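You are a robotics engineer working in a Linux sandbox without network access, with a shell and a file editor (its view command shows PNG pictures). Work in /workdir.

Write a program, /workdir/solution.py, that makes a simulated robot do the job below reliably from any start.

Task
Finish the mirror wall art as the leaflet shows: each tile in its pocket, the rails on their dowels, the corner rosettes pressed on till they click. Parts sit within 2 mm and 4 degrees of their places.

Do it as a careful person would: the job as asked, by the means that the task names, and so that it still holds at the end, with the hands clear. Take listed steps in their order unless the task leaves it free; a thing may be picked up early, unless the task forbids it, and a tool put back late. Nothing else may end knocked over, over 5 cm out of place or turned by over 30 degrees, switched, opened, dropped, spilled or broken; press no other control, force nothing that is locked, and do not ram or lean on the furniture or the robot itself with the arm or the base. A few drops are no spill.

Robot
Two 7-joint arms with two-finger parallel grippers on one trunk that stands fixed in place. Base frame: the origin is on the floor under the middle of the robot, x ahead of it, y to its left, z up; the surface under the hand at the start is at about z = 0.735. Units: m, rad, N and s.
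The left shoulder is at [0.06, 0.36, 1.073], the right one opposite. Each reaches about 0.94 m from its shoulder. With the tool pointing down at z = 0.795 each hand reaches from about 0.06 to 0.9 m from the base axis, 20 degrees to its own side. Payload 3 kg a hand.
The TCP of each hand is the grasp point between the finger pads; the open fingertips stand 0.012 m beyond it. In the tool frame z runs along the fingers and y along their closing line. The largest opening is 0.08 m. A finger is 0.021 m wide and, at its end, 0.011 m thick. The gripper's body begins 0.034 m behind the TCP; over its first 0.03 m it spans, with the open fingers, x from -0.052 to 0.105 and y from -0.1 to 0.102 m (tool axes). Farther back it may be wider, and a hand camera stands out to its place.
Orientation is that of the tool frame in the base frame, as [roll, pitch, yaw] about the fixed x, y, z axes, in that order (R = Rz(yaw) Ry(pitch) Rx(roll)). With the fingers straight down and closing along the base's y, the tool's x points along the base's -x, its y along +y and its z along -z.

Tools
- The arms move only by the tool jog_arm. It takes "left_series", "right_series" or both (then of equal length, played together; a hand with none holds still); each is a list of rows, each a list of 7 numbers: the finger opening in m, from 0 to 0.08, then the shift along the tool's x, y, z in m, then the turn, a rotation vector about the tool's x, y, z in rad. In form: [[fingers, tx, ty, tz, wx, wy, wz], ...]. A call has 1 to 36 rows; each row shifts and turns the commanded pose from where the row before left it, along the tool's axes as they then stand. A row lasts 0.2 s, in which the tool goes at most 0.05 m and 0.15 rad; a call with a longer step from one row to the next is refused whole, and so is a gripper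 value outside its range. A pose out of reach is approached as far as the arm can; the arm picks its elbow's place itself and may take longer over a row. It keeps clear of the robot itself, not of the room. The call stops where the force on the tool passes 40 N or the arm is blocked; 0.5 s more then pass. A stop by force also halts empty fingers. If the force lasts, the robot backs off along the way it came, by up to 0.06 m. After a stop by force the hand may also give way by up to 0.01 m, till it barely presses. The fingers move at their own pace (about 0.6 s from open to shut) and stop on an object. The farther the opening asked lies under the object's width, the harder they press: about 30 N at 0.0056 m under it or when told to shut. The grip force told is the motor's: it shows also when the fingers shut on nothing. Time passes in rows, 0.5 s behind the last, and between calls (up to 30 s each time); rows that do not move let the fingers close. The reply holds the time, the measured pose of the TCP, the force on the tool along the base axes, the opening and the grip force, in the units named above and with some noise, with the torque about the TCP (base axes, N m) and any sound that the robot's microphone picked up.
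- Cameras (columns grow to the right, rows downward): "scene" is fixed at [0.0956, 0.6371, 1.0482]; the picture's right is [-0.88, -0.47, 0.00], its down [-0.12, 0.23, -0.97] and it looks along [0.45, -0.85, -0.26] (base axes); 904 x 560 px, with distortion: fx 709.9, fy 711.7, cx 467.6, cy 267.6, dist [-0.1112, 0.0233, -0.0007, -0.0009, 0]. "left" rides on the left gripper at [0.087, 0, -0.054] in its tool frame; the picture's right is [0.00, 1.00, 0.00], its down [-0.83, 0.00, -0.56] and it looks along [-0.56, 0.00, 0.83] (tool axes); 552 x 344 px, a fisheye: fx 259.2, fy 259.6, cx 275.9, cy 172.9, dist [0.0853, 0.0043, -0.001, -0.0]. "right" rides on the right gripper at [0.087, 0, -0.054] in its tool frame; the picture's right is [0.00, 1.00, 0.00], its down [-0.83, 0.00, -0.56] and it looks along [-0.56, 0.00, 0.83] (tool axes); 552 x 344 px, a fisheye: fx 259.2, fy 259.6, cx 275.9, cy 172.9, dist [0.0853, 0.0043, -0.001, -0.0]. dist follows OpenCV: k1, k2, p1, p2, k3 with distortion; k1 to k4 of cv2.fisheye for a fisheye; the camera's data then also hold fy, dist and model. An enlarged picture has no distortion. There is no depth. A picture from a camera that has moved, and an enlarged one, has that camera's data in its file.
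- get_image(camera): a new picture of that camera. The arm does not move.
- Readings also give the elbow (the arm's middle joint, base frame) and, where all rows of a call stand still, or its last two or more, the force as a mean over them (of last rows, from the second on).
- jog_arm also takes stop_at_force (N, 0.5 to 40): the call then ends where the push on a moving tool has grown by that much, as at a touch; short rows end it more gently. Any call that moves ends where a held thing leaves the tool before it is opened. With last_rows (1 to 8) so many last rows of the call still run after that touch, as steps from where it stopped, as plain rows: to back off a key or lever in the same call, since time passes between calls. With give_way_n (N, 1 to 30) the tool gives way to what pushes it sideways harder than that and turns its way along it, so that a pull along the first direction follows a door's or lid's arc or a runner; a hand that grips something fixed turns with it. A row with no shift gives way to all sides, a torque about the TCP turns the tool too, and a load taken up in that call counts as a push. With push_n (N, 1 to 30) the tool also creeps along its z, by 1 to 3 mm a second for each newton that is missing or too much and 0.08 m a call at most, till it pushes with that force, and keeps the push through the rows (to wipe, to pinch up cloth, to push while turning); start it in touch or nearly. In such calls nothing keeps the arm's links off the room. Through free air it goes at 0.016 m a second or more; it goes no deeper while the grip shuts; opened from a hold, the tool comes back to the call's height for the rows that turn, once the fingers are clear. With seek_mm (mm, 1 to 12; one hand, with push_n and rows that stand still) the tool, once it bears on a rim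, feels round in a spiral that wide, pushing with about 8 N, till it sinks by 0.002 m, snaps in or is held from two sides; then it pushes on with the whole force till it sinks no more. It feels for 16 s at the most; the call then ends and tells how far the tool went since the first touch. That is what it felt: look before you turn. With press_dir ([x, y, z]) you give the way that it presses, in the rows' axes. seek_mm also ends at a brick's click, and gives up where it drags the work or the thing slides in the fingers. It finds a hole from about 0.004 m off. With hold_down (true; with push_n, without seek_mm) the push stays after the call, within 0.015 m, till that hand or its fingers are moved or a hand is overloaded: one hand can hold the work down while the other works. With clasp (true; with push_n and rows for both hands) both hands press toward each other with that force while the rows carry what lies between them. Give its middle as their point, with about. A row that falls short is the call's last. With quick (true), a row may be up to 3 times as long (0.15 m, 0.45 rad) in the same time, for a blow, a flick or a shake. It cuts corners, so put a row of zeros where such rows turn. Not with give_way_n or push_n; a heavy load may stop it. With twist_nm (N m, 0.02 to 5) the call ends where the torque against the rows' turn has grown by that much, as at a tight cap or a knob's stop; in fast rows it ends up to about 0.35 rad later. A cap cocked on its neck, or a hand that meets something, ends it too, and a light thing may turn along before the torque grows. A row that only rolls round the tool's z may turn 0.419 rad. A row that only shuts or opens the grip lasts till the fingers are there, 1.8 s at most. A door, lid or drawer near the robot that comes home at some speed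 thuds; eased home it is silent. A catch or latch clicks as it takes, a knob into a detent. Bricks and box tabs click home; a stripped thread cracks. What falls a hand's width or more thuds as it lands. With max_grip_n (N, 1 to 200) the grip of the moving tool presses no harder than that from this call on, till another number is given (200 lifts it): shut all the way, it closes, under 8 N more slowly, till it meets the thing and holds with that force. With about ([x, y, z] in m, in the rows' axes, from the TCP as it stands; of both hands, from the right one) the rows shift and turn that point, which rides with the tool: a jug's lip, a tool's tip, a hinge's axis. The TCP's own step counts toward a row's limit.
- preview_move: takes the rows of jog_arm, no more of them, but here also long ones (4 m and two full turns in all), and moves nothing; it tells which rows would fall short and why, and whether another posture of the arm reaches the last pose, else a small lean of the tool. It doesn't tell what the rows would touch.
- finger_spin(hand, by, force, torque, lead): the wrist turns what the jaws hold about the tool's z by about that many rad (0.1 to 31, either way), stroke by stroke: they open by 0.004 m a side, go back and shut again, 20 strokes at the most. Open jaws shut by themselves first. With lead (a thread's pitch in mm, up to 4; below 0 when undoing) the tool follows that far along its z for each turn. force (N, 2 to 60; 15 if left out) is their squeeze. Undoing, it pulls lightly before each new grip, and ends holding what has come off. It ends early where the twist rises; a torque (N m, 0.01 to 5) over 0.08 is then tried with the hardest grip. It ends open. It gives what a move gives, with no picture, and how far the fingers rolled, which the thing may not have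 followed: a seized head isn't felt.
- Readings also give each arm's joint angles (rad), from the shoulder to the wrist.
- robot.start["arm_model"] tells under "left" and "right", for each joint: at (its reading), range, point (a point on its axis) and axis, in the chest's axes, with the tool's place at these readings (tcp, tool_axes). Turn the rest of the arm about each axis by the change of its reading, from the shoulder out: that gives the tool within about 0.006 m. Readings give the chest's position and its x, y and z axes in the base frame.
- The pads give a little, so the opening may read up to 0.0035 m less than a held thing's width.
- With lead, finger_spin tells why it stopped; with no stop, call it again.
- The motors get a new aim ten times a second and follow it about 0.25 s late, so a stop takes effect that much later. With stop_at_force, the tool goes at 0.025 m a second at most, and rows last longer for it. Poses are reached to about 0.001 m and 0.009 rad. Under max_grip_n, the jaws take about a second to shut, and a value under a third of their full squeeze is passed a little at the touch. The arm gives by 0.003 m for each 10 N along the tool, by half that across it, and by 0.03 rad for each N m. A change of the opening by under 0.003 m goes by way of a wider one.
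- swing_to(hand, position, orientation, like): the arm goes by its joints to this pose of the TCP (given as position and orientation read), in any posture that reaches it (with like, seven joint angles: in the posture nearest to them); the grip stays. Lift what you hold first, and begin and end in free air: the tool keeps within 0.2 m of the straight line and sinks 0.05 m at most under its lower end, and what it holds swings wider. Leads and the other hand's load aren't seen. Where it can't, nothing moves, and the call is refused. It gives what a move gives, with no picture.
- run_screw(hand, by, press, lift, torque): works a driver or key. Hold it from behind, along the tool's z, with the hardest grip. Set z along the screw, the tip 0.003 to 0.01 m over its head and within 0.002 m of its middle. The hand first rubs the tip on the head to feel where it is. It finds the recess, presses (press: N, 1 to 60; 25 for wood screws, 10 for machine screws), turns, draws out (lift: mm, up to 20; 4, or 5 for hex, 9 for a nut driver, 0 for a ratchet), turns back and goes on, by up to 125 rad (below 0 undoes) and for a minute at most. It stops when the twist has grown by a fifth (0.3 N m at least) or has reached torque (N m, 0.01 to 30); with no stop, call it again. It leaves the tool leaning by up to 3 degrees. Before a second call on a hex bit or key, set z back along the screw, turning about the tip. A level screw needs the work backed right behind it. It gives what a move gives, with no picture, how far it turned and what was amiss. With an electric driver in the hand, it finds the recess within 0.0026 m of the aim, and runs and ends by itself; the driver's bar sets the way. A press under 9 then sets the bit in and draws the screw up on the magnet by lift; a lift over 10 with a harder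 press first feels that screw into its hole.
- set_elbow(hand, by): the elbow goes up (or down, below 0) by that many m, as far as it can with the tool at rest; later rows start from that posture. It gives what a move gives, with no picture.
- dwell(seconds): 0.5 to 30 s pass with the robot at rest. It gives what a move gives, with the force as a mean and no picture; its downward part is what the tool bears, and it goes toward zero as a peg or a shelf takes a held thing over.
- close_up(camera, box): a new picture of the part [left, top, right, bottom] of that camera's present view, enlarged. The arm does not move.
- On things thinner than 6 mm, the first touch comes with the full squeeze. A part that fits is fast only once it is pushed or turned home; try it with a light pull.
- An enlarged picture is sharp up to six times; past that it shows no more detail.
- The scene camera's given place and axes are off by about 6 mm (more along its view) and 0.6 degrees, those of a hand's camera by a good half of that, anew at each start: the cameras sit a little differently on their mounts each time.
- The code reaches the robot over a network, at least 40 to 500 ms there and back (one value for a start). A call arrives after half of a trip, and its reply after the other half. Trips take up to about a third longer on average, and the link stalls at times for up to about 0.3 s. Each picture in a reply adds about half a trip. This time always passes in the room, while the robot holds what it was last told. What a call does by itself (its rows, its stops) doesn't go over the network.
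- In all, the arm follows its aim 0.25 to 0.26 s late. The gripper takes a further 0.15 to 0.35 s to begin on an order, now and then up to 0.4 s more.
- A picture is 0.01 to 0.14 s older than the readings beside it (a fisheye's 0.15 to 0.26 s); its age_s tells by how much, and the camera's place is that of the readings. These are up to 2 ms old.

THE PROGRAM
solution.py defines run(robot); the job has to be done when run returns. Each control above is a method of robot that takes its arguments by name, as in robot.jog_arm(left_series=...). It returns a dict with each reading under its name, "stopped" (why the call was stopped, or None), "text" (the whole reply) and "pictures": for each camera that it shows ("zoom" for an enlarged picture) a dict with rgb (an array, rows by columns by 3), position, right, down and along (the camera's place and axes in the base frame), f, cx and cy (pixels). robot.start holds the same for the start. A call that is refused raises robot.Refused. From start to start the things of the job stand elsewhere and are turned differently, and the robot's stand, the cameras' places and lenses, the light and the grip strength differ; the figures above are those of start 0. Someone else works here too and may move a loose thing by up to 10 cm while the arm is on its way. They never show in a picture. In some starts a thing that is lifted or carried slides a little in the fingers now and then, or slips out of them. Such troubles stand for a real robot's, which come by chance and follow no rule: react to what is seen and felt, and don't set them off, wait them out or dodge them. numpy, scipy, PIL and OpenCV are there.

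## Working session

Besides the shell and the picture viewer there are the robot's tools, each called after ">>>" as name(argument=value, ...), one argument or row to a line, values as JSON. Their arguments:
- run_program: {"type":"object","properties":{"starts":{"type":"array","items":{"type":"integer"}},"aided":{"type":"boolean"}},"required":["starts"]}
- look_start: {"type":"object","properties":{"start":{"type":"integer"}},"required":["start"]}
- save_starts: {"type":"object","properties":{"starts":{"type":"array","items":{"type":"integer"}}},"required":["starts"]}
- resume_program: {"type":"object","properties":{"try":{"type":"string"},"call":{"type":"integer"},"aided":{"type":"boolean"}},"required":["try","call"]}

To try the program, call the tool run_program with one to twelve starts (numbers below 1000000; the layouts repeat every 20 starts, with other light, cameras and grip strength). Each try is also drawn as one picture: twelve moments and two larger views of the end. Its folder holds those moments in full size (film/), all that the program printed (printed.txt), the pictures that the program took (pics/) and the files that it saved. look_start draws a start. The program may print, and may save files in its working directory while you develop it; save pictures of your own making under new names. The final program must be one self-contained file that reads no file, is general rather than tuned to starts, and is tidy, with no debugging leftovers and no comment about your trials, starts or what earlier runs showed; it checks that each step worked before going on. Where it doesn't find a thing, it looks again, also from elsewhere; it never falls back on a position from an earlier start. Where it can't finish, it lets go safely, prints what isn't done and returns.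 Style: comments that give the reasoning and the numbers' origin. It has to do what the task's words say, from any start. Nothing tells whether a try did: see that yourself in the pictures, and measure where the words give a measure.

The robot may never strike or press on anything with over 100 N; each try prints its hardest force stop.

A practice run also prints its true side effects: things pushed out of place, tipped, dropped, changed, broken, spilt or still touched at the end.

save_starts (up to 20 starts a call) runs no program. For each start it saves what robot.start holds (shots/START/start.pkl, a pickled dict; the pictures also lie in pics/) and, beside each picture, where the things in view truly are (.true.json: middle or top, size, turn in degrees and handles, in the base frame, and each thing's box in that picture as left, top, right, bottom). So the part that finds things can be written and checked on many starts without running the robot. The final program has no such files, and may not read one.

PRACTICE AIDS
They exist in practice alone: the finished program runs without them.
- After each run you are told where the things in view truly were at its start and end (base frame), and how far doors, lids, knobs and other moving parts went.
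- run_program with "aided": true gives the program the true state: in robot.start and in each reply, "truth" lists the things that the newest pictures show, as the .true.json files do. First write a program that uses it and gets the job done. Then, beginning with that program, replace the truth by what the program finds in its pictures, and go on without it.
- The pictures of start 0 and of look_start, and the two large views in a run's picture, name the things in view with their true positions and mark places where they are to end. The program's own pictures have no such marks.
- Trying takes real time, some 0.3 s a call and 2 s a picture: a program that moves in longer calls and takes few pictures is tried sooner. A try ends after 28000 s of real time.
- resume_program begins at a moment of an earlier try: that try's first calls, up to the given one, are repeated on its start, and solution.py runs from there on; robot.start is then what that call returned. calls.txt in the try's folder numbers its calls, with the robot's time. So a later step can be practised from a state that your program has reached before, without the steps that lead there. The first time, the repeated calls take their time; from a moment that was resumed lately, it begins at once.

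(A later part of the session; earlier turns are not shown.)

```bash
cd /workdir; cat src/e_arm.py src/f_plan.py
```

```text
# ---------------------------------------------------------------- the arms

OPEN, TIP = 0.08, 12 * MM                          # widest opening; fingertips beyond the TCP
CRUISE = TABLE + 0.06                              # what is carried clears a rosette on the panel by 13 mm
DOWN = np.diag([-1.0, 1.0, -1.0])                  # fingers down, camera toward the robot
# The hand in the tool's frame, from the robot's description and the pictures of it.
HAND = [block((-0.025, 0.025), ys, (-0.105, -0.034)) for ys in ((-0.104, 0), (0, 0.104))] + [
    block((-0.052, 0), (-0.017, 0.017), (-0.08, -0.043)),                       # box opposite the camera
    Solid([(x, y, z) for y in (-0.016, 0.016)                                   # camera and its bracket
           for x, z in ((0.106, -0.066), (0.091, -0.046), (0.084, -0.081), (0.02, -0.055), (0.02, -0.105))]),
    block((-0.044, 0.044), (-0.09, 0.044), (-0.16, -0.105)),                    # flange
    column(ring(circle(0.07, 8), 0), -0.28, -0.16),                             # wrist
]


class Trouble(Exception):
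    """A step did not go as planned, so the table has to be looked at anew."""


def hand_solids(tool, opening):
    return [solid.at(tool) for solid in HAND + finger_solids(opening)]


def hand_pose(position, yaw, lean=(0, 0, 0)):
    """The tool pointing down, turned by yaw, then leaned by a level rotation vector."""
    return frame(position, turn(lean) @ turn(UP * yaw) @ DOWN)


def toward(bearing, angle):
    """The lean that points the fingers along a bearing."""
    return np.cross(heading(bearing), UP) * angle


def yaw_and_lean(pose):
    axis = np.cross(pose[:3, 2], UP)
    lean = axis / np.sinc(np.arccos(np.clip(-pose[2, 2], -1, 1)) / np.pi)
    return yaw_of(turn(-lean) @ pose[:3, :3] @ DOWN), lean


def camera_pose(target, distance, yaw, pitch):
    """The tool's pose at which its camera looks at a point from a distance; at pitch 0.6, straight down."""
    pose = hand_pose((0, 0, 0), yaw, toward(yaw + np.pi, pitch))
    return shifted(pose, target - carry(pose @ MOUNT, (0, 0, distance)))


def clearance(solids, obstacles, enough):
    """The least gap between two sets of solids, counted up to enough."""
    least, (lows, highs) = enough, np.array([other.box for other in obstacles]).swapaxes(0, 1)
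    for solid in solids:
        for near in np.flatnonzero(np.maximum(lows - solid.box[1], solid.box[0] - highs).max(1) < least):
            least = min(least, solid.gap(obstacles[near]))
    return least


class Arm:
    """One arm: its newest readings, its moves, its camera, and the thing that it holds."""

    def __init__(self, robot, side):
        self.robot, self.side = robot, side
        model = robot.start["arm_model"][side]
        self.shoulder = np.add(model["point"][0], robot.start["chest position"])
        # The last joint turns the tool about its z; this is its range, counted as a yaw from above.
        self.yaws = np.sort(np.array(model["range"][6]) * np.sign(model["axis"][6][2]))
        self.mount, self.grip = MOUNT, OPEN
        self.load = self.held = None               # the thing in the hand, and its pose in the tool's frame
        self.clicked = False
        self.read(robot.start)
        self.lens = robot.start["pictures"][side]
        # A picture's own pose is steadier than a reading, but may sit a little off from it.
        self.offset = self.position - self.tool_of(self.lens)[:3, 3]

    def read(self, reply):
        self.pose = frame(reply[self.side + "_position"],
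                          Rotation.from_euler("xyz", reply[self.side + "_orientation"]).as_matrix())
        self.opening = reply[self.side + "_grip_width"]
        self.joints = reply[self.side + "_joint angles"]
        # The elbow is 0.11 m thick toward the wall, so it keeps within 0.14 m to the right of the shoulder.
        self.elbow_room = reply[self.side + "_elbow"][1] - self.shoulder[1] + 0.14 if self.side == "right" else np.inf
        self.clicked |= "snap" in str(reply.get("heard"))

    @property
    def position(self):
        return self.pose[:3, 3]

    def bearing(self, point):
        return np.arctan2(*(point - self.shoulder)[1::-1])

    def wrist_yaw(self, pose):
        """The tool's yaw as the last joint has it, counted through that joint's range."""
        return wrap(yaw_and_lean(pose)[0] - self.bearing(pose[:3, 3]) - self.yaws.mean()) + self.yaws.mean()

    def stretch(self, pose):
        """The distance from the shoulder to the point where the wrist's joints meet.

        By the arm's model that point is 0.207 m behind the TCP and 0.088 m to its side, toward the
        shoulder. The arm spans 0.213 m when folded and 0.719 m when stretched.
        """
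        back = self.shoulder - carry(pose, (0, 0, -0.207))
        along = back @ pose[:3, 2]
        return np.hypot(along, np.sqrt(back @ back - along ** 2) - 0.088)

    def strain(self, pose):
        """0 for a pose that is easily reached, 1 and more for one that is out of reach.

        The arm swings its elbow as it likes. That uses up to 0.5 rad of the last joint's range, and lets
        the hand come 0.04 m nearer than the folded arm spans. Near poses are hardest on the way down to them.
        """
        spare = np.abs(self.yaws - self.wrist_yaw(pose)).min()
        folded = self.stretch(shifted(pose, UP * max(0.0, CRUISE + 0.025 - pose[2, 3])))
        return max(0.0, (0.22 - folded) / 0.05, 1 - (0.707 - self.stretch(pose)) / 0.03, 1 - (spare - 0.1) / 0.6)

    def between(self, start, goal, step=0.045, swing=0.14):
        """Poses on the straight way to a goal, turning the way that the last joint allows."""
        (yaw, lean), (goal_yaw, goal_lean) = yaw_and_lean(start), yaw_and_lean(goal)
        by = wrap(goal_yaw - yaw)
        if abs(by) > 0.2:
            by += 2 * np.pi * np.round((self.wrist_yaw(goal) - self.wrist_yaw(start) - by) / (2 * np.pi))
        way = goal[:3, 3] - start[:3, 3]
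        count = int(max(np.linalg.norm(way) / step, (abs(by) + np.linalg.norm(goal_lean - lean)) / swing)) + 1
        return [hand_pose(start[:3, 3] + way * share, yaw + by * share, lean + (goal_lean - lean) * share)
                for share in np.arange(1, count + 1) / count]

    def rows(self, goals, step=0.045, swing=0.14):
        """The rows that lead from the present pose through the goals."""
        poses = [self.pose]
        for goal in goals:
            poses += self.between(poses[-1], goal, step, swing)
        steps = [inverse(a) @ b for a, b in zip(poses, poses[1:])]
        return [[float(value) for value in (self.grip, *by[:3, 3], *turn_of(by))] for by in steps]

    def can_follow(self, *goals):
        """Asks the robot, which moves nothing for it, about these poses and the way down to them."""
        rows = self.rows([shifted(goals[0], UP * 0.05), *goals], 0.3, 1.0)
        try:
            return not self.robot.preview_move(**{self.side + "_series": rows}).get(self.side + " hand would fall short")
        except self.robot.Refused:
            return False

    def heed(self, reply, may_stop=False):
        """Takes in a move's reply; returns whether it was stopped. A stop that was not asked for is trouble."""
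        self.read(reply)
        if self.load and self.opening < self.load.shape.width - 6 * MM:         # the pads give 3.5 mm at most
            name, self.load = self.load.shape.name, None
            raise Trouble(f"the {name} has slipped out of the hand")
        if reply["stopped"] and not may_stop:
            raise Trouble(f"the {self.side} arm {reply['stopped']}")
        return bool(reply["stopped"])

    def jog(self, rows, **options):
        """Plays rows, 36 to a call; returns whether a touch has stopped them."""
        return any(self.heed(self.robot.jog_arm(**{self.side + "_series": rows[first:first + 36]}, **options),
                             "stop_at_force" in options) for first in range(0, len(rows), 36))

    def move(self, *goals, step=0.045, rest=2):
        """Goes through the goals. The arm runs 0.25 s late: a row of rest keeps it from cutting a corner.

        The arm lets its elbow drift, and the wall may be only 0.28 m beside the shoulder. So the way
        is gone in pieces that can't take the elbow far past its limit, and near that it is raised.
        """
        rows = self.rows([goal for goal in goals for _ in range(2)] + [goals[-1]] * (rest - 1), step)
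        while rows:
            lengths = np.cumsum([np.linalg.norm(row[1:4]) + 0.25 * np.linalg.norm(row[4:]) for row in rows])
            if self.elbow_room < 0.05 < lengths[-1]:
                self.heed(self.robot.set_elbow(hand=self.side, by=0.2))
            count = max(1, np.searchsorted(lengths, max(0.08, 2 * self.elbow_room)))
            self.jog(rows[:count])
            rows = rows[count:]

    def lower(self, depth, force, step=1 * MM):
        """Goes straight down, slowly; returns whether a touch ended it."""
        return self.jog(self.rows([shifted(self.pose, -UP * depth)], step), stop_at_force=force)

    def settle(self, goal):
        """The arm takes its aim in steps of 1 mm and 0.009 rad, so half a diagonal of that is the best to ask for."""
        for _ in range(4):
            error = inverse(self.pose) @ goal
            if np.linalg.norm(error[:2, 3]) < 0.7 * MM and abs(error[2, 3]) < 0.8 * MM and abs(turn_of(error)[2]) < 0.006:
                return
            self.move(goal, rest=1)
        if np.linalg.norm(goal[:3, 3] - self.position) > 4 * MM:
            raise Trouble(f"the {self.side} arm falls short")

    def untwist(self):
        """Goes by the joints into the posture with the elbow on top. The hand strays by a few cm on the way."""
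        like = [self.bearing(self.position), 0, 0, 2.5, 0, 0.7, -self.wrist_yaw(self.pose)]
        angles = Rotation.from_matrix(self.pose[:3, :3]).as_euler("xyz")
        try:
            self.heed(self.robot.swing_to(hand=self.side, position=self.position.tolist(), orientation=angles.tolist(),
                                          like=[float(angle) for angle in like]))
        except self.robot.Refused as refusal:
            raise Trouble(f"the {self.side} arm stays twisted ({refusal})") from None

    def fingers(self, opening):
        self.grip = float(np.clip(opening, 0, OPEN))
        self.jog(self.rows([self.pose] * 3))

    @staticmethod
    def tool_of(picture):
        axes = turn(turn_of(np.column_stack([picture[key] for key in ("right", "down", "along")])))
        return frame(picture["position"], axes) @ inverse(MOUNT)

    def look(self, points=None):
        """An enlarged picture that holds these points, or the widest that is of use."""
        lens, box = self.lens, (126, 0, 426, 290)
        if points is not None:
            seen = carry(inverse(self.pose @ self.mount), points)
            out = np.hypot(seen[:, 0], seen[:, 1]) + 1e-9
            angle = np.arctan2(out, seen[:, 2])
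            radius = angle * np.polyval([*lens["dist"][3::-1], 1], angle ** 2)
            pixels = (lens["cx"], lens["cy"]) + lens["f"] * seen[:, :2] * (radius / out)[:, None]
            size = np.array(lens["rgb"].shape[1::-1]) - 1
            box = (*(pixels.min(0) - 2).clip(0, size - 20), *(pixels.max(0) + 2).clip(20, size))
        picture = self.robot.close_up(camera=self.side, box=[int(edge) for edge in box])["pictures"]["zoom"]
        return View(picture, shifted(self.tool_of(picture), self.offset), self.mount, self.opening)


# ---------------------------------------------------------------- planning

HOVER = 0.03                                       # the last look before a grasp is from this far above it
# Fingertips above a part's foot: as low as the panel's face and the rails allow when the part is seated.
TIPS = {"tile": 6.2 * MM, "rail": 12 * MM, "rosette": 24 * MM}
SLIDING = 0.55                                     # friction of the parts on the table, felt while dragging one


@functools.lru_cache
def grips(shape, ferrying):
    """The tool's poses in a part's frame, each with a cost. The fingers close across the parallel sides.

    For reach the hand may lean, best with the camera's side raised. A part that is only moved on the
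    table may be taken lower down.
    """
    yaws = np.arange(0, 2 * np.pi, np.pi if shape.period else np.pi / 8)
    alongs = {"tile": (0, 5, -5), "rail": (0, 12, -12, 24, -24), "rosette": (0,)}[shape.kind]
    leans = (0, 0.25, 0.5, -0.25, -0.5) if ferrying else (0, 0.25) if shape.kind == "tile" else (0, 0.25, 0.5)
    tips, found = 3 * MM if ferrying and shape.kind != "rosette" else TIPS[shape.kind], []
    for yaw, along, lean in itertools.product(yaws, alongs, leans):
        tool = hand_pose((along * MM, 0, 0), yaw, toward(yaw + np.pi, lean))
        lowest = carry(tool, finger_solids(0)[0].corners)[:, 2].min()
        cost = 3 * abs(along) * MM / shape.radius + (3 if shape.kind == "tile" else 1) * abs(lean)
        found.append((cost, shifted(tool, UP * (tips - lowest))))
    return found


class Bench:
    """What is known of the table, and the ways to move in it. Nothing in here moves the robot."""

    def __init__(self):
        self.room = self.panel = None
        self.things, self.filled = [], []

    def fixtures(self):
        return [self.room.wall] + self.room.leaflets

    def loose(self, but=None):
        return [thing.solid for thing in self.things if thing is not but]

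    def built(self):
        """The panel and the parts on it."""
        return ([solid.at(self.panel) for solid in PANEL.solids] +
                [seat.shape.hull.at(self.panel @ seat.pose) for seat in self.filled])

    def obstacles(self, but=None):
        return self.fixtures() + self.loose(but) + self.built() + [self.room.slab]

    def margin(self, solids, obstacles):
        """The room to spare, up to 4 mm. The arm is good to 1.5 mm; wall and leaflets are known to 3 mm."""
        return min(clearance(solids, self.fixtures(), 8.5 * MM) - 3 * MM, clearance(solids, obstacles, 5.5 * MM)) - 1.5 * MM

    def route(self, arm, start, goal, load=(), but=None):
        """Up, across and down. The hand turns on the way, or else at a place where it has room to."""
        body, obstacles = HAND + finger_solids(OPEN) + list(load), self.obstacles(but)
        first, last = (shifted(pose, UP * max(0.0, CRUISE - min(solid.at(pose).box[0][2] for solid in body)))
                       for pose in (start, goal))
        height = max(first[2, 3], last[2, 3])
        places = [last[:3, 3], first[:3, 3], (first + last)[:3, 3] / 2, (0.42, -0.2, height + 0.03)]
        best = -np.inf, None
        for stops in [[]] + [[frame((*place[:2], max(height, place[2])), pose[:3, :3]) for pose in (first, last)]
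                             for place in places]:
            way = [first, *stops, last]
            poses = [pose for a, b in zip(way, way[1:]) for pose in arm.between(a, b, 0.03, 0.2)]
            room = min(clearance([solid.at(pose) for solid in body], obstacles, 0.012) for pose in poses)
            room -= 0.008 * np.clip(max(map(arm.strain, poses)) - max(0.1, arm.strain(first), arm.strain(last)), 0, 0.5)
            if room > best[0] + 1 * MM:
                best = room, way
            if room >= 0.012:
                break
        return best[1] + [goal]

    def vantages(self, arm, target, radius, yaw=None):
        """Poses from which the camera has a thing of this size in sight, the nearest and steepest first."""
        yaw, obstacles = arm.bearing(target) if yaw is None else yaw, self.obstacles()
        for farther, (by, pitch) in itertools.product((0, 0.06, 0.14), (
                (0, 0.3), (0.6, 0.1), (-0.6, 0.1), (0, 0.0), (1.3, 0.1), (-1.3, 0.1), (0, 0.65), (0, -0.25))):
            pose = camera_pose(target, 0.15 + radius + farther, yaw + by, pitch)
            if arm.strain(pose) < 0.1 and clearance(hand_solids(pose, OPEN), obstacles, 0.015) >= 0.015:
                yield pose

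    def picks(self, arm, thing, pose, ferrying=False):
        """The ways to take a thing that stands at a pose, as (cost, grip, opening), the best first."""
        found, obstacles = [], self.obstacles(thing)
        for cost, grip in grips(thing.shape, ferrying):
            strain = arm.strain(pose @ grip)
            for spare in (12 * MM, 6 * MM) if strain < 1 else ():
                opening = thing.shape.width + spare
                margin = self.margin(hand_solids(pose @ grip, opening), obstacles)
                if margin > 0:
                    found.append((cost + strain - (margin + spare / 3) / (4 * MM), grip, opening))
                    break
        return sorted(found, key=lambda item: item[0])

    def onto_seats(self, arm, thing, pose):
        """The ways from a pose straight to an empty seat, as (cost, grip, opening, goal, seat), the best first."""
        shape, ways, obstacles = thing.shape, [], self.loose(thing) + [self.room.slab]
        seats = [seat for seat in SEATS if seat.shape is shape and seat not in self.filled]
        for (cost, grip, opening), seat, yaw in itertools.product(
                self.picks(arm, thing, pose), seats, np.arange(0, 6.28, shape.period or np.pi / 4)):
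            goal = self.panel @ seat.pose @ flat(0, 0, yaw, 0)
            strain, turning = arm.strain(goal @ grip), abs(arm.wrist_yaw(goal @ grip) - arm.wrist_yaw(pose @ grip))
            if strain < 1:
                ways.append((cost + strain + 0.1 * turning, grip, opening, goal, seat))
        found = []
        for cost, grip, opening, goal, seat in sorted(ways, key=lambda item: item[0]):
            margin = self.margin(hand_solids(goal @ grip, shape.width + 5 * MM), obstacles)
            if margin > 0:
                found.append((cost - margin / (4 * MM), grip, opening, goal, seat))
            if len(found) >= 12:
                break
        return sorted(found, key=lambda item: item[0])

    def on_table(self, thing, pose):
        """Whether the thing would stand well within the table's edges and off everything else."""
        hull = thing.shape.hull.at(pose)
        return (self.room.has(self.room.inland, carry(pose, 0.7 * thing.shape.corners)).all() and
                clearance([hull], self.fixtures() + self.loose(thing) + self.built(), 0.012) >= 0.012)

    def onto_table(self, arm, setter, thing):
        """The ways to stand a thing where the setter can take it to its seat; they have no seat themselves."""
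        picks, obstacles = self.picks(arm, thing, thing.pose, True)[:4], self.obstacles(thing)
        spots = [thing.pose[:2, 3], *itertools.product(np.arange(0.26, 0.68, 0.03), np.arange(-0.5, 0.25, 0.03))]
        yaws = yaw_of(thing.pose) + np.array([0, 1, -1, 2, -2, 3, -3, 4]) * np.pi / 4
        for spot, yaw in itertools.product(sorted(spots, key=lambda spot: apart(spot, thing.spot)), yaws) if picks else ():
            goal = flat(*spot, yaw)
            if not self.on_table(thing, goal):
                continue
            ways = [(cost, grip, opening, goal, None) for cost, grip, opening in picks if arm.strain(goal @ grip) < 0.3
                    and self.margin(hand_solids(goal @ grip, opening), obstacles) > 0]
            if ways and any(max(setter.strain(goal @ way[1]), setter.strain(way[3] @ way[1])) < 0.3
                            for way in self.onto_seats(setter, thing, goal)):
                yield ways[0]

    def touches(self, arm, thing, way):
        """The ways to set the fingertips' lowest edge to a thing for a pull, as (tool, opening).

        Shut fingers press on the top, behind its middle, since the table's friction tips it forward.
        A rail is too narrow for that: it is pulled slantwise, or else open fingers hook behind it.
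        """
        shape, obstacles, opening = thing.shape, self.obstacles(thing), 0.0
        top = carry(thing.pose, UP * shape.height)
        if shape.kind == "rail":
            share = np.sin(way - yaw_of(thing.pose))
            back = yaw_of(thing.pose) - np.sign(share) * np.pi / 2
            behind = SLIDING * shape.height * abs(share) - 4.5 * MM        # the force's line stays well within the foot
            spots = [top + heading(back) * behind + thing.pose[:3, 0] * along for along in (0, 0.055, -0.055)]
            if abs(share) > 0.9:
                spots, opening = [top + heading(back) * 12 * MM - UP * 7 * MM], 0.03
            postures = itertools.product((0.3, 0.5, 0.7, 0.85, 0.95), (back, back + np.pi), [back])
        else:
            spots = [top - heading(way) * (4 * MM if shape.kind == "tile" else 7 * MM)]
            postures = [(lean, yaw, yaw + quarter * np.pi / 2) for lean in (0.2, 0.45, 0.7)
                        for yaw in arm.bearing(top) + np.arange(12) * np.pi / 6 for quarter in range(4)]
        for (lean, yaw, bearing), spot in itertools.product(postures, spots):
            tool = hand_pose((0, 0, 0), yaw, toward(bearing, lean))
            tips = carry(tool, ring(rectangle(10.5 * MM, 11 * MM), TIP))
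            tool = shifted(tool, spot - tips[tips[:, 2].argsort()[:2]].mean(0))
            if arm.strain(tool) < 0.9 and self.margin(hand_solids(tool, opening), obstacles) > -2 * MM:
                yield tool, opening

    def drags(self, arm, setter, thing):
        """Ways to pull a thing toward the open, as (tool, opening, shift); first those after which it can be set."""
        shape, pose, obstacles = thing.shape, thing.pose, self.obstacles(thing)
        inward = (0.45, -0.15, TABLE) - pose[:3, 3]
        ways = np.arange(16) * np.pi / 8
        if shape.kind == "rail":
            inward = pose[:3, 1] * (pose[:3, 1] @ inward)
            ways = yaw_of(pose) + np.radians(np.outer((1, -1), (90, 30, 150, 15, 165)).ravel())
        pulls = sorted(itertools.product(ways, (0.1, 0.075, 0.05, 0.03)), key=lambda pull: -pull[1] * heading(pull[0]) @ inward)
        touches = functools.lru_cache(lambda way: list(self.touches(arm, thing, way)))
        for settable, (way, length) in itertools.product((True, False), pulls):
            shifts = np.outer(np.arange(length, 0.005, -0.01), heading(way))
            end = shifted(pose, shifts[0])
            if any(clearance([shape.hull.at(shifted(pose, shift))], obstacles[:-1], 0.01) < 4 * MM for shift in shifts):
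                continue
            if settable != bool(self.on_table(thing, end) and self.onto_seats(setter, thing, end)):
                continue
            if not settable and (shifts[0] @ inward <= 0 or not self.room.has(self.room.inland, end[:3, 3])):
                continue
            for tool, opening in touches(way):
                if all(arm.strain(shifted(tool, shift)) < 0.9 and
                       self.margin(hand_solids(shifted(tool, shift), opening), obstacles) > -2 * MM
                       for shift in shifts[::2]):
                    yield tool, opening, shifts[0]
                    break
```

```bash
cd /workdir; cat src/g_job.py
```

```text
# ---------------------------------------------------------------- the job

PARKING = {"left": (0.40, 0.45, 1.2), "right": (0.5, -0.3, 1.15)}     # high up, each on its own side
PANEL_FOUND = 0.58                                 # the panel matches by 0.65 to 0.95, a wrong pose by 0.55 at most


def around(pose, half_x, half_y, z=0.0):
    """The corners of a patch to take a picture of."""
    return carry(pose, ring(rectangle(half_x, half_y), z))


class Job(Bench):
    """The right hand sets all parts; the left only fetches what lies out of the right's reach."""

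    def __init__(self, robot):
        super().__init__()
        self.left, self.right = Arm(robot, "left"), Arm(robot, "right")
        self.working, self.surveys = self.left, 0

    # ---- getting about

    def turn_to(self, arm):
        """One arm works at a time; the other keeps out of its way."""
        if arm is not self.working:
            self.park(self.working)
            self.working = arm

    def travel(self, arm, goal, rest=2):
        self.turn_to(arm)
        if self.room is None:                      # nothing is known yet, but the hands start high above it all
            return arm.move(goal, rest=rest)
        load = [arm.load.shape.hull.at(arm.held)] if arm.load else []
        arm.move(*self.route(arm, arm.pose, goal, load, arm.load), rest=rest)

    def park(self, arm):
        """Over many moves the upper arm twists, which would at last throw the elbow against the wall."""
        self.travel(arm, hand_pose(PARKING[arm.side], 0))
        if abs(arm.joints[2]) > 0.3:
            arm.untwist()

    def look_at(self, arm, pose, radius, skip=0, yaw=None):
        """A picture of the patch round a pose; with skip, from another place than before."""
        poses = list(itertools.islice(self.vantages(arm, pose[:3, 3], radius, yaw), skip + 1))
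        if not poses:
            raise Trouble("there is no place to look from")
        arm.grip = OPEN
        self.travel(arm, poses[skip % len(poses)], rest=3)
        return arm.look(carry(pose, ring(circle(radius, 8), 0.01)))

    # ---- finding things

    def survey(self):
        """Looks over the whole table from six places, a little others each time, and finds all that is on it."""
        arm, views = self.right, []
        arm.grip, off = OPEN, 0.025 * heading(2.4 * self.surveys) * bool(self.surveys)
        self.surveys += 1
        for x, pitch, ys in ((0.52, 0.1, (-0.41, -0.16, 0.14)), (0.38, 0.38, (0.14, -0.16, -0.41))):
            for y in ys:
                pose = hand_pose((0, 0, 0), 0, toward(np.pi, pitch))
                self.travel(arm, shifted(pose, off + (x, y, 1.16) - carry(pose, MOUNT[:3, 3])), rest=3)
                views.append(arm.look())
        self.room = Room(views)
        known, self.panel = self.panel, self.room.panel_guess()
        self.room.find_leaflets(self.panel)
        self.find_panel([self.panel, self.panel @ flat(0, 0, np.pi, 0)] + ([] if known is None else [known]))
        if arm.mount is MOUNT:
            self.calibrate(arm, ((1.57, 0.1, 0.26), (0, 0.1, 0.22), (0, 0.55, 0.3), (-1.3, 0.45, 0.26)), 1.0)
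            for view in views:
                view.mount = arm.mount
            self.room = Room(views)
        self.room.find_leaflets(self.panel)
        self.things = find_things(views, self.room, panel_with(self.filled), self.panel, self.wanted())

    def wanted(self):
        return [shape for shape in SHAPES if any(seat.shape is shape and seat not in self.filled for seat in SEATS)]

    def find_panel(self, guesses):
        """Its outline is the same when turned by a half; only the pockets tell which way round it lies."""
        for skip in range(3):
            view = self.look_at(self.right, self.panel, 0.17, skip, yaw=0.0)
            spread = sliding(0.01, 0.05, 0.01, 0.02) if self.right.mount is MOUNT else sliding(0.01, 0.05)
            pose, match = max((fit_pose(view, panel_with(self.filled), guess, spread, sliding(0.015, 0.04, 1.6 * spread[2]))
                               for guess in guesses), key=lambda fit: fit[1])
            if match > PANEL_FOUND:
                self.panel = flat(*pose[:2, 3], yaw_of(pose))
                return
        raise Trouble("the panel is not found")

    def calibrate(self, arm, angles, doubt):
        """Finds how the camera really sits on the hand, from views of the panel at several yaws and pitches."""
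        sightings, model, arm.grip = [], panel_with(self.filled), OPEN
        for yaw, pitch, distance in angles:
            self.travel(arm, camera_pose(self.panel[:3, 3] + UP * 0.02, distance, yaw, pitch), rest=4)
            view = arm.look(around(self.panel, 0.135, 0.1, 0.02))
            pose, match = fit_pose(view, model, self.panel, sliding(0.01, 0.05, 0.01, 0.02), sliding(0.015, 0.03, 0.016))
            if match > PANEL_FOUND:
                sightings.append((view, pose))
        mount, panel, error = calibrate(sightings, self.panel, doubt)
        if len(sightings) < len(angles) - 1 or error > 0.6:        # good views agree within 0.2 pixels
            raise Trouble(f"the {arm.side} camera's views of the panel do not agree")
        arm.mount, self.panel = mount, panel

    def track_panel(self, view, covers=()):
        """The panel is light and slides under a part that is led in, so each picture of it corrects its pose."""
        pose, match = fit_pose(view, panel_with(self.filled), self.panel, sliding(2 * MM, 0.01), sliding(4 * MM, 0.015),
                               view.fingers() + list(covers))
        if match < PANEL_FOUND:
            raise Trouble("the panel has moved")
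        self.panel = pose

    def inspect(self, thing):
        """Settles by a close look what a thing is and where it stands."""
        rail = thing.shape is not None and thing.shape.kind == "rail"
        shapes = [shape for shape in self.wanted() if (shape.kind == "rail") == rail]
        spot = thing.pose[:3, 3] if thing.match > GOOD else np.array([*thing.spot[:2], TABLE])
        view = self.look_at(self.right, frame(spot), 0.14 if rail else 0.06, thing.looks)
        guesses = identify(view, shapes, spot, *((0.028, yaw_of(thing.pose), 0.12) if rail else (0.014,)))
        thing.looks += 1
        if guesses and guesses[0][0] > GOOD:
            thing.guesses, (thing.match, thing.shape, pose) = guesses, guesses[0]
            thing.stands_at(pose)
            thing.settled = len(guesses) < 2 or thing.match > guesses[1][0] + 0.05 or thing.looks > 2
        elif thing.looks > 1 and thing.match > GOOD + 0.1:
            raise Trouble(f"the {thing.shape.name} has been moved")
        elif thing.looks > 1:
            thing.guesses, thing.shape, thing.settled = [], None, True

    def choose(self, shapes):
        """A thing that has one of these shapes. Rails lie in a row toward the wall and go from its open end."""
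        def promise(thing):
            if thing.settled:
                return thing.match * (thing.shape in shapes)
            return max([match - 2 * (thing.match - match) for match, shape, _ in thing.guesses if shape in shapes] + [0.01])

        def order(thing):
            return min(promise(thing), GOOD - 0.1) + 0.01 * (thing.spot[1] if shapes[0].kind == "rail" else promise(thing))

        while any(map(promise, self.things)):
            thing = max(filter(promise, self.things), key=order)
            if thing.settled:
                return thing
            self.inspect(thing)
        raise Trouble("no " + " or ".join(shape.name for shape in shapes) + " is found")

    # ---- handling

    def rehearse(self, arm, thing, ways):
        """The first of the best few ways that the arm can really follow."""
        for way in itertools.islice(ways, 5):
            if arm.can_follow(thing.pose @ way[1]) and arm.can_follow(way[3] @ way[1]):
                return way
        return None

    def take(self, arm, thing, grip, opening):
        shape, arm.grip = thing.shape, opening
        self.travel(arm, shifted(thing.pose @ grip, UP * HOVER), rest=3)
        view = arm.look(around(thing.pose, min(shape.radius, 0.07) + 0.015, 0.045, 0.01))
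        # From here a rail's ends are out of sight, so the close look's value along it stands.
        free = np.array([shape.kind != "rail", 1, 0, 0, 0, bool(shape.period) / shape.radius])
        pose, match = fit_pose(view, shape, thing.pose, 2 * MM * free, 4 * MM * free)
        if match < GOOD:
            raise Trouble(f"the {shape.name} has been moved")
        thing.stands_at(pose)
        arm.move(shifted(pose @ grip, UP * (HOVER - 8 * MM)))
        arm.settle(shifted(pose @ grip, UP * (HOVER - 8 * MM)))
        if arm.lower(HOVER - 8 * MM, 6, 3 * MM):
            raise Trouble(f"something is in the way of the fingers at the {shape.name}")
        arm.settle(pose @ grip)
        arm.fingers(0)
        if abs(arm.opening - shape.width + 1.5 * MM) > 2.5 * MM:   # the pads give about 1.5 mm
            raise Trouble(f"the fingers have missed the {shape.name}")
        # The fingers centre the part between them and square it; along them it stays where it stood.
        arm.load, arm.held = thing, inverse(grip)
        arm.held[[0, 2], 3] = (inverse(arm.pose) @ pose)[[0, 2], 3]

    def look_in_hand(self, arm, touched=False):
        """A picture past the held part; corrects the part's pose if it has slid between the pads.

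        One picture tells a slide along the fingers poorly from a slide across them, so the height
        is freed only if the part has clearly moved, and stays as it is if a touch has given it.
        """
        shape, view = arm.load.shape, arm.look()
        square = flat(0, 0, 0 if shape.period else yaw_and_lean(inverse(arm.held))[0], 0)      # x along the pads
        pose, along = view.tool @ arm.held @ square, shape.name != "long rail"                 # its ends are out of sight
        fit, match = fit_pose(view, shape, pose, [2 * MM * along, 0.2 * MM, 0, 0, 0, 0.003], [3 * MM * along, 0, 0, 0, 0, 0])
        if touched or apart(fit[:3, 3], pose[:3, 3]) > 0.8 * MM or match < 0.7:
            free = np.array([along, 0, not touched, 0, 15, 0])
            slid, better = fit_pose(view, shape, pose, 3 * MM * free + [0, 0.2 * MM, 0.5 * MM, 0, 0, 0.003], 8 * MM * free)
            fit = slid if better > match + 0.03 else fit
        arm.held = inverse(view.tool) @ fit @ inverse(square)
        return view

    def let_go(self, arm):
        """Opens by 2 mm a side, which is what the next row of tiles leaves, and rises."""
        arm.load = None
        arm.fingers(arm.opening + 5.5 * MM)
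        arm.move(shifted(arm.pose, UP * HOVER), step=0.015, rest=1)

    def set_down(self, arm, goal):
        """Stands the held thing on the table."""
        thing = arm.load
        self.travel(arm, shifted(goal @ inverse(arm.held), UP * 0.02), rest=3)
        self.look_in_hand(arm)
        arm.move(shifted(goal @ inverse(arm.held), UP * 8 * MM), step=5 * MM)
        arm.lower(14 * MM, 4)
        thing.stands_at(goal)
        thing.settled, thing.looks = False, 0
        self.let_go(arm)

    def drag(self, arm, thing, tool, opening, shift):
        arm.grip = opening
        self.travel(arm, shifted(tool, UP * 0.015))
        arm.settle(shifted(tool, UP * 0.015))
        if opening:
            arm.lower(0.015, 3)
            arm.jog(arm.rows([shifted(arm.pose, shift)], 4 * MM), stop_at_force=6)
            arm.move(shifted(arm.pose, -0.05 * shift), step=4 * MM, rest=1)       # off the rail, not to lift its edge
        elif arm.lower(0.02, 2) and abs(arm.position[2] - tool[2, 3]) < 4 * MM:
            # The arm's steps make the push waver by 3 N, so it takes about 10 N to keep a steady hold.
            start, down = arm.pose, [float(value) for value in -arm.pose[2, :3]]
            arm.jog(arm.rows([start] * 4 + [shifted(start, shift)], 4 * MM), push_n=10, press_dir=down)
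        else:
            raise Trouble(f"the fingers have missed the {thing.shape.name}")
        thing.stands_at(shifted(thing.pose, shift))
        thing.settled, thing.looks = False, 0
        arm.move(shifted(arm.pose, UP * 0.02), step=5 * MM)

    def bring_near(self, thing):
        """Moves a thing that can't go straight to its seat: by a grasp if there is one, else by a pull."""
        for arm in (self.right, self.left):
            self.turn_to(arm)
            way = self.rehearse(arm, thing, self.onto_table(arm, self.right, thing))
            if way:
                self.ready(arm)
                self.take(arm, thing, *way[1:3])
                return self.set_down(arm, way[3])
            for tool, opening, shift in itertools.islice(self.drags(arm, self.right, thing), 8):
                if arm.can_follow(tool, shifted(tool, shift)):
                    return self.drag(arm, thing, tool, opening, shift)
        raise Trouble(f"the {thing.shape.name} is out of the hands' reach")

    def ready(self, arm):
        if arm.mount is MOUNT:
            self.calibrate(arm, ((-1.2, 0.1, 0.3), (-0.7, 0.0, 0.26), (-1.2, -0.2, 0.24)), 0.2 * MM)

    def insert(self, seat, goal):
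        """Leads the held part into its seat and lets go. Its bevel takes up 2 mm; where that is not
        enough, the touch gives its true height, and a new picture then gives its place."""
        arm, shape, entry = self.right, seat.shape, ENTRY[seat.shape.kind]
        place, arm.clicked = inverse(self.panel) @ goal, False
        self.travel(arm, shifted(goal @ inverse(arm.held), UP * (entry + 10 * MM)), rest=3)
        view = self.look_in_hand(arm)
        self.track_panel(view, [shape.hull.at(view.tool @ arm.held)])
        for x, y in ((0, 0), (0, 0), (2, 0), (-2, 0), (0, 1.5), (0, -1.5), (4, 0), (-4, 0), (6.5, 0), (-6.5, 0)):
            goal = self.panel @ place
            above = goal @ flat(x * MM, y * MM, 0, entry + 2.5 * MM) @ inverse(arm.held)
            arm.move(above, step=5 * MM, rest=1)
            arm.settle(above)
            if self.push_home(seat, goal):
                return self.let_go(arm)
            # It rests on the rim, the dowels or the stud, sunk in by about half its bevel.
            rests = arm.pose @ arm.held
            arm.held = inverse(arm.pose) @ shifted(rests, UP * (goal[2, 3] + entry - 0.8 * MM - rests[2, 3]))
            arm.move(shifted(arm.pose, UP * 8 * MM), step=4 * MM, rest=3)
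            view = self.look_in_hand(arm, touched=True)
            self.track_panel(view, [shape.hull.at(view.tool @ arm.held)])
        raise Trouble(f"the {shape.name} does not go in")

    def push_home(self, seat, goal):
        """Lowers the held part with a light hand; returns whether it went in."""
        arm, entry = self.right, ENTRY[seat.shape.kind]

        def left():
            return (arm.pose @ arm.held)[2, 3] - goal[2, 3]

        # A bevel that leads the part aside may stop the first, lightest push.
        for force in (4, 7):
            if left() > 1.2 * MM:
                arm.lower(left() + (0.5 * MM if seat.shape.kind != "rosette" else 0), force)
        if seat.shape.kind == "rosette":           # it clicks at about 6 N, 1 mm above its seat
            for force in (12, 20, 30):
                if left() < entry / 2 and not arm.clicked:
                    arm.lower(left() + force * 0.3 * MM, force)
            return left() < entry / 2
        return left() < 0.4 * entry or self.sits(arm.look(), seat)

    def sits(self, view, seat):
        """Whether the picture shows the part in its seat. One that rides high looks shifted by nearly as much."""
        shape, pose = seat.shape, self.panel @ seat.pose
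        covers = view.fingers() + [solid.at(self.panel) for solid in panel_with(set(self.filled) - {seat}).solids]
        swing = bool(shape.period) / shape.radius
        fit, match = fit_pose(view, shape, pose, sliding(2 * MM, 2 * MM * swing), sliding(4 * MM, 3 * MM * swing), covers)
        return match > GOOD and np.linalg.norm(carry(fit, shape.corners) - carry(pose, shape.corners), axis=1).max() < 1.7 * MM

    def check(self, seat):
        """Looks at a seat, a rail's from the side, and presses on a part that is not yet down."""
        arm, shape = self.right, seat.shape
        for skip in range(3):
            pose = self.panel @ seat.pose
            yaw = wrap(2 * yaw_of(pose) + np.pi) / 2 if shape.kind == "rail" else yaw_and_lean(arm.pose)[0]
            view = self.look_at(arm, pose, max(0.09, shape.radius + 0.02), skip, yaw)
            self.track_panel(view, [shape.hull.at(pose)])
            if self.sits(view, seat):
                return True
        return False

    def mount_next(self, step):
        """Puts one more part of a step in place, or brings one nearer."""
        thing = self.choose([shape for shape in self.wanted() if any(seat.shape is shape and seat.step == step for seat in SEATS)])
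        way = self.rehearse(self.right, thing, self.onto_seats(self.right, thing, thing.pose))
        if not way:
            return self.bring_near(thing)
        _, grip, opening, goal, seat = way
        self.take(self.right, thing, grip, opening)
        self.insert(seat, goal)
        self.things.remove(thing)
        if not self.check(seat):
            raise Trouble(f"the {seat.shape.name} is not in its seat")
        self.filled.append(seat)

    def free_hands(self):
        """Stands what a hand holds back where it came from, and takes the hand up."""
        arm = self.working
        if arm.load:
            self.set_down(arm, arm.load.pose)
        if arm.position[2] < CRUISE + 0.03:
            arm.grip = max(arm.grip, arm.opening + 5.5 * MM) if arm.opening > 5 * MM else arm.grip
            arm.fingers(arm.grip)
            arm.move(shifted(arm.pose, UP * 0.05), step=0.01)

    def work(self):
        """Follows the leaflet step by step. After any trouble the table is surveyed anew."""
        known, setbacks = False, 0
        while len(self.filled) < len(SEATS) and setbacks < 12:
            try:
                if not known:
                    self.free_hands()
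                if abs(self.right.joints[2]) > 0.8:
                    self.park(self.right)
                if not known:
                    self.survey()
                    known = True
                done = len(self.filled)
                self.mount_next(min(seat.step for seat in SEATS if seat not in self.filled))
                setbacks = 0 if len(self.filled) > done else setbacks + 1
            except Trouble as trouble:
                print(f"Looking again: {trouble}.")
                known, setbacks = False, setbacks + 2


def run(robot):
    job = Job(robot)
    try:
        job.work()
    except robot.Refused as refusal:
        print("The robot refused a call:", refusal)
    try:
        job.free_hands()
        job.park(job.working)
    except (Trouble, robot.Refused) as trouble:
        print("While clearing the hands:", trouble)
    missing = [seat.shape.name for seat in SEATS if seat not in job.filled]
    print("Not done: " + ", ".join(missing) if missing else "The wall art is finished.")
```

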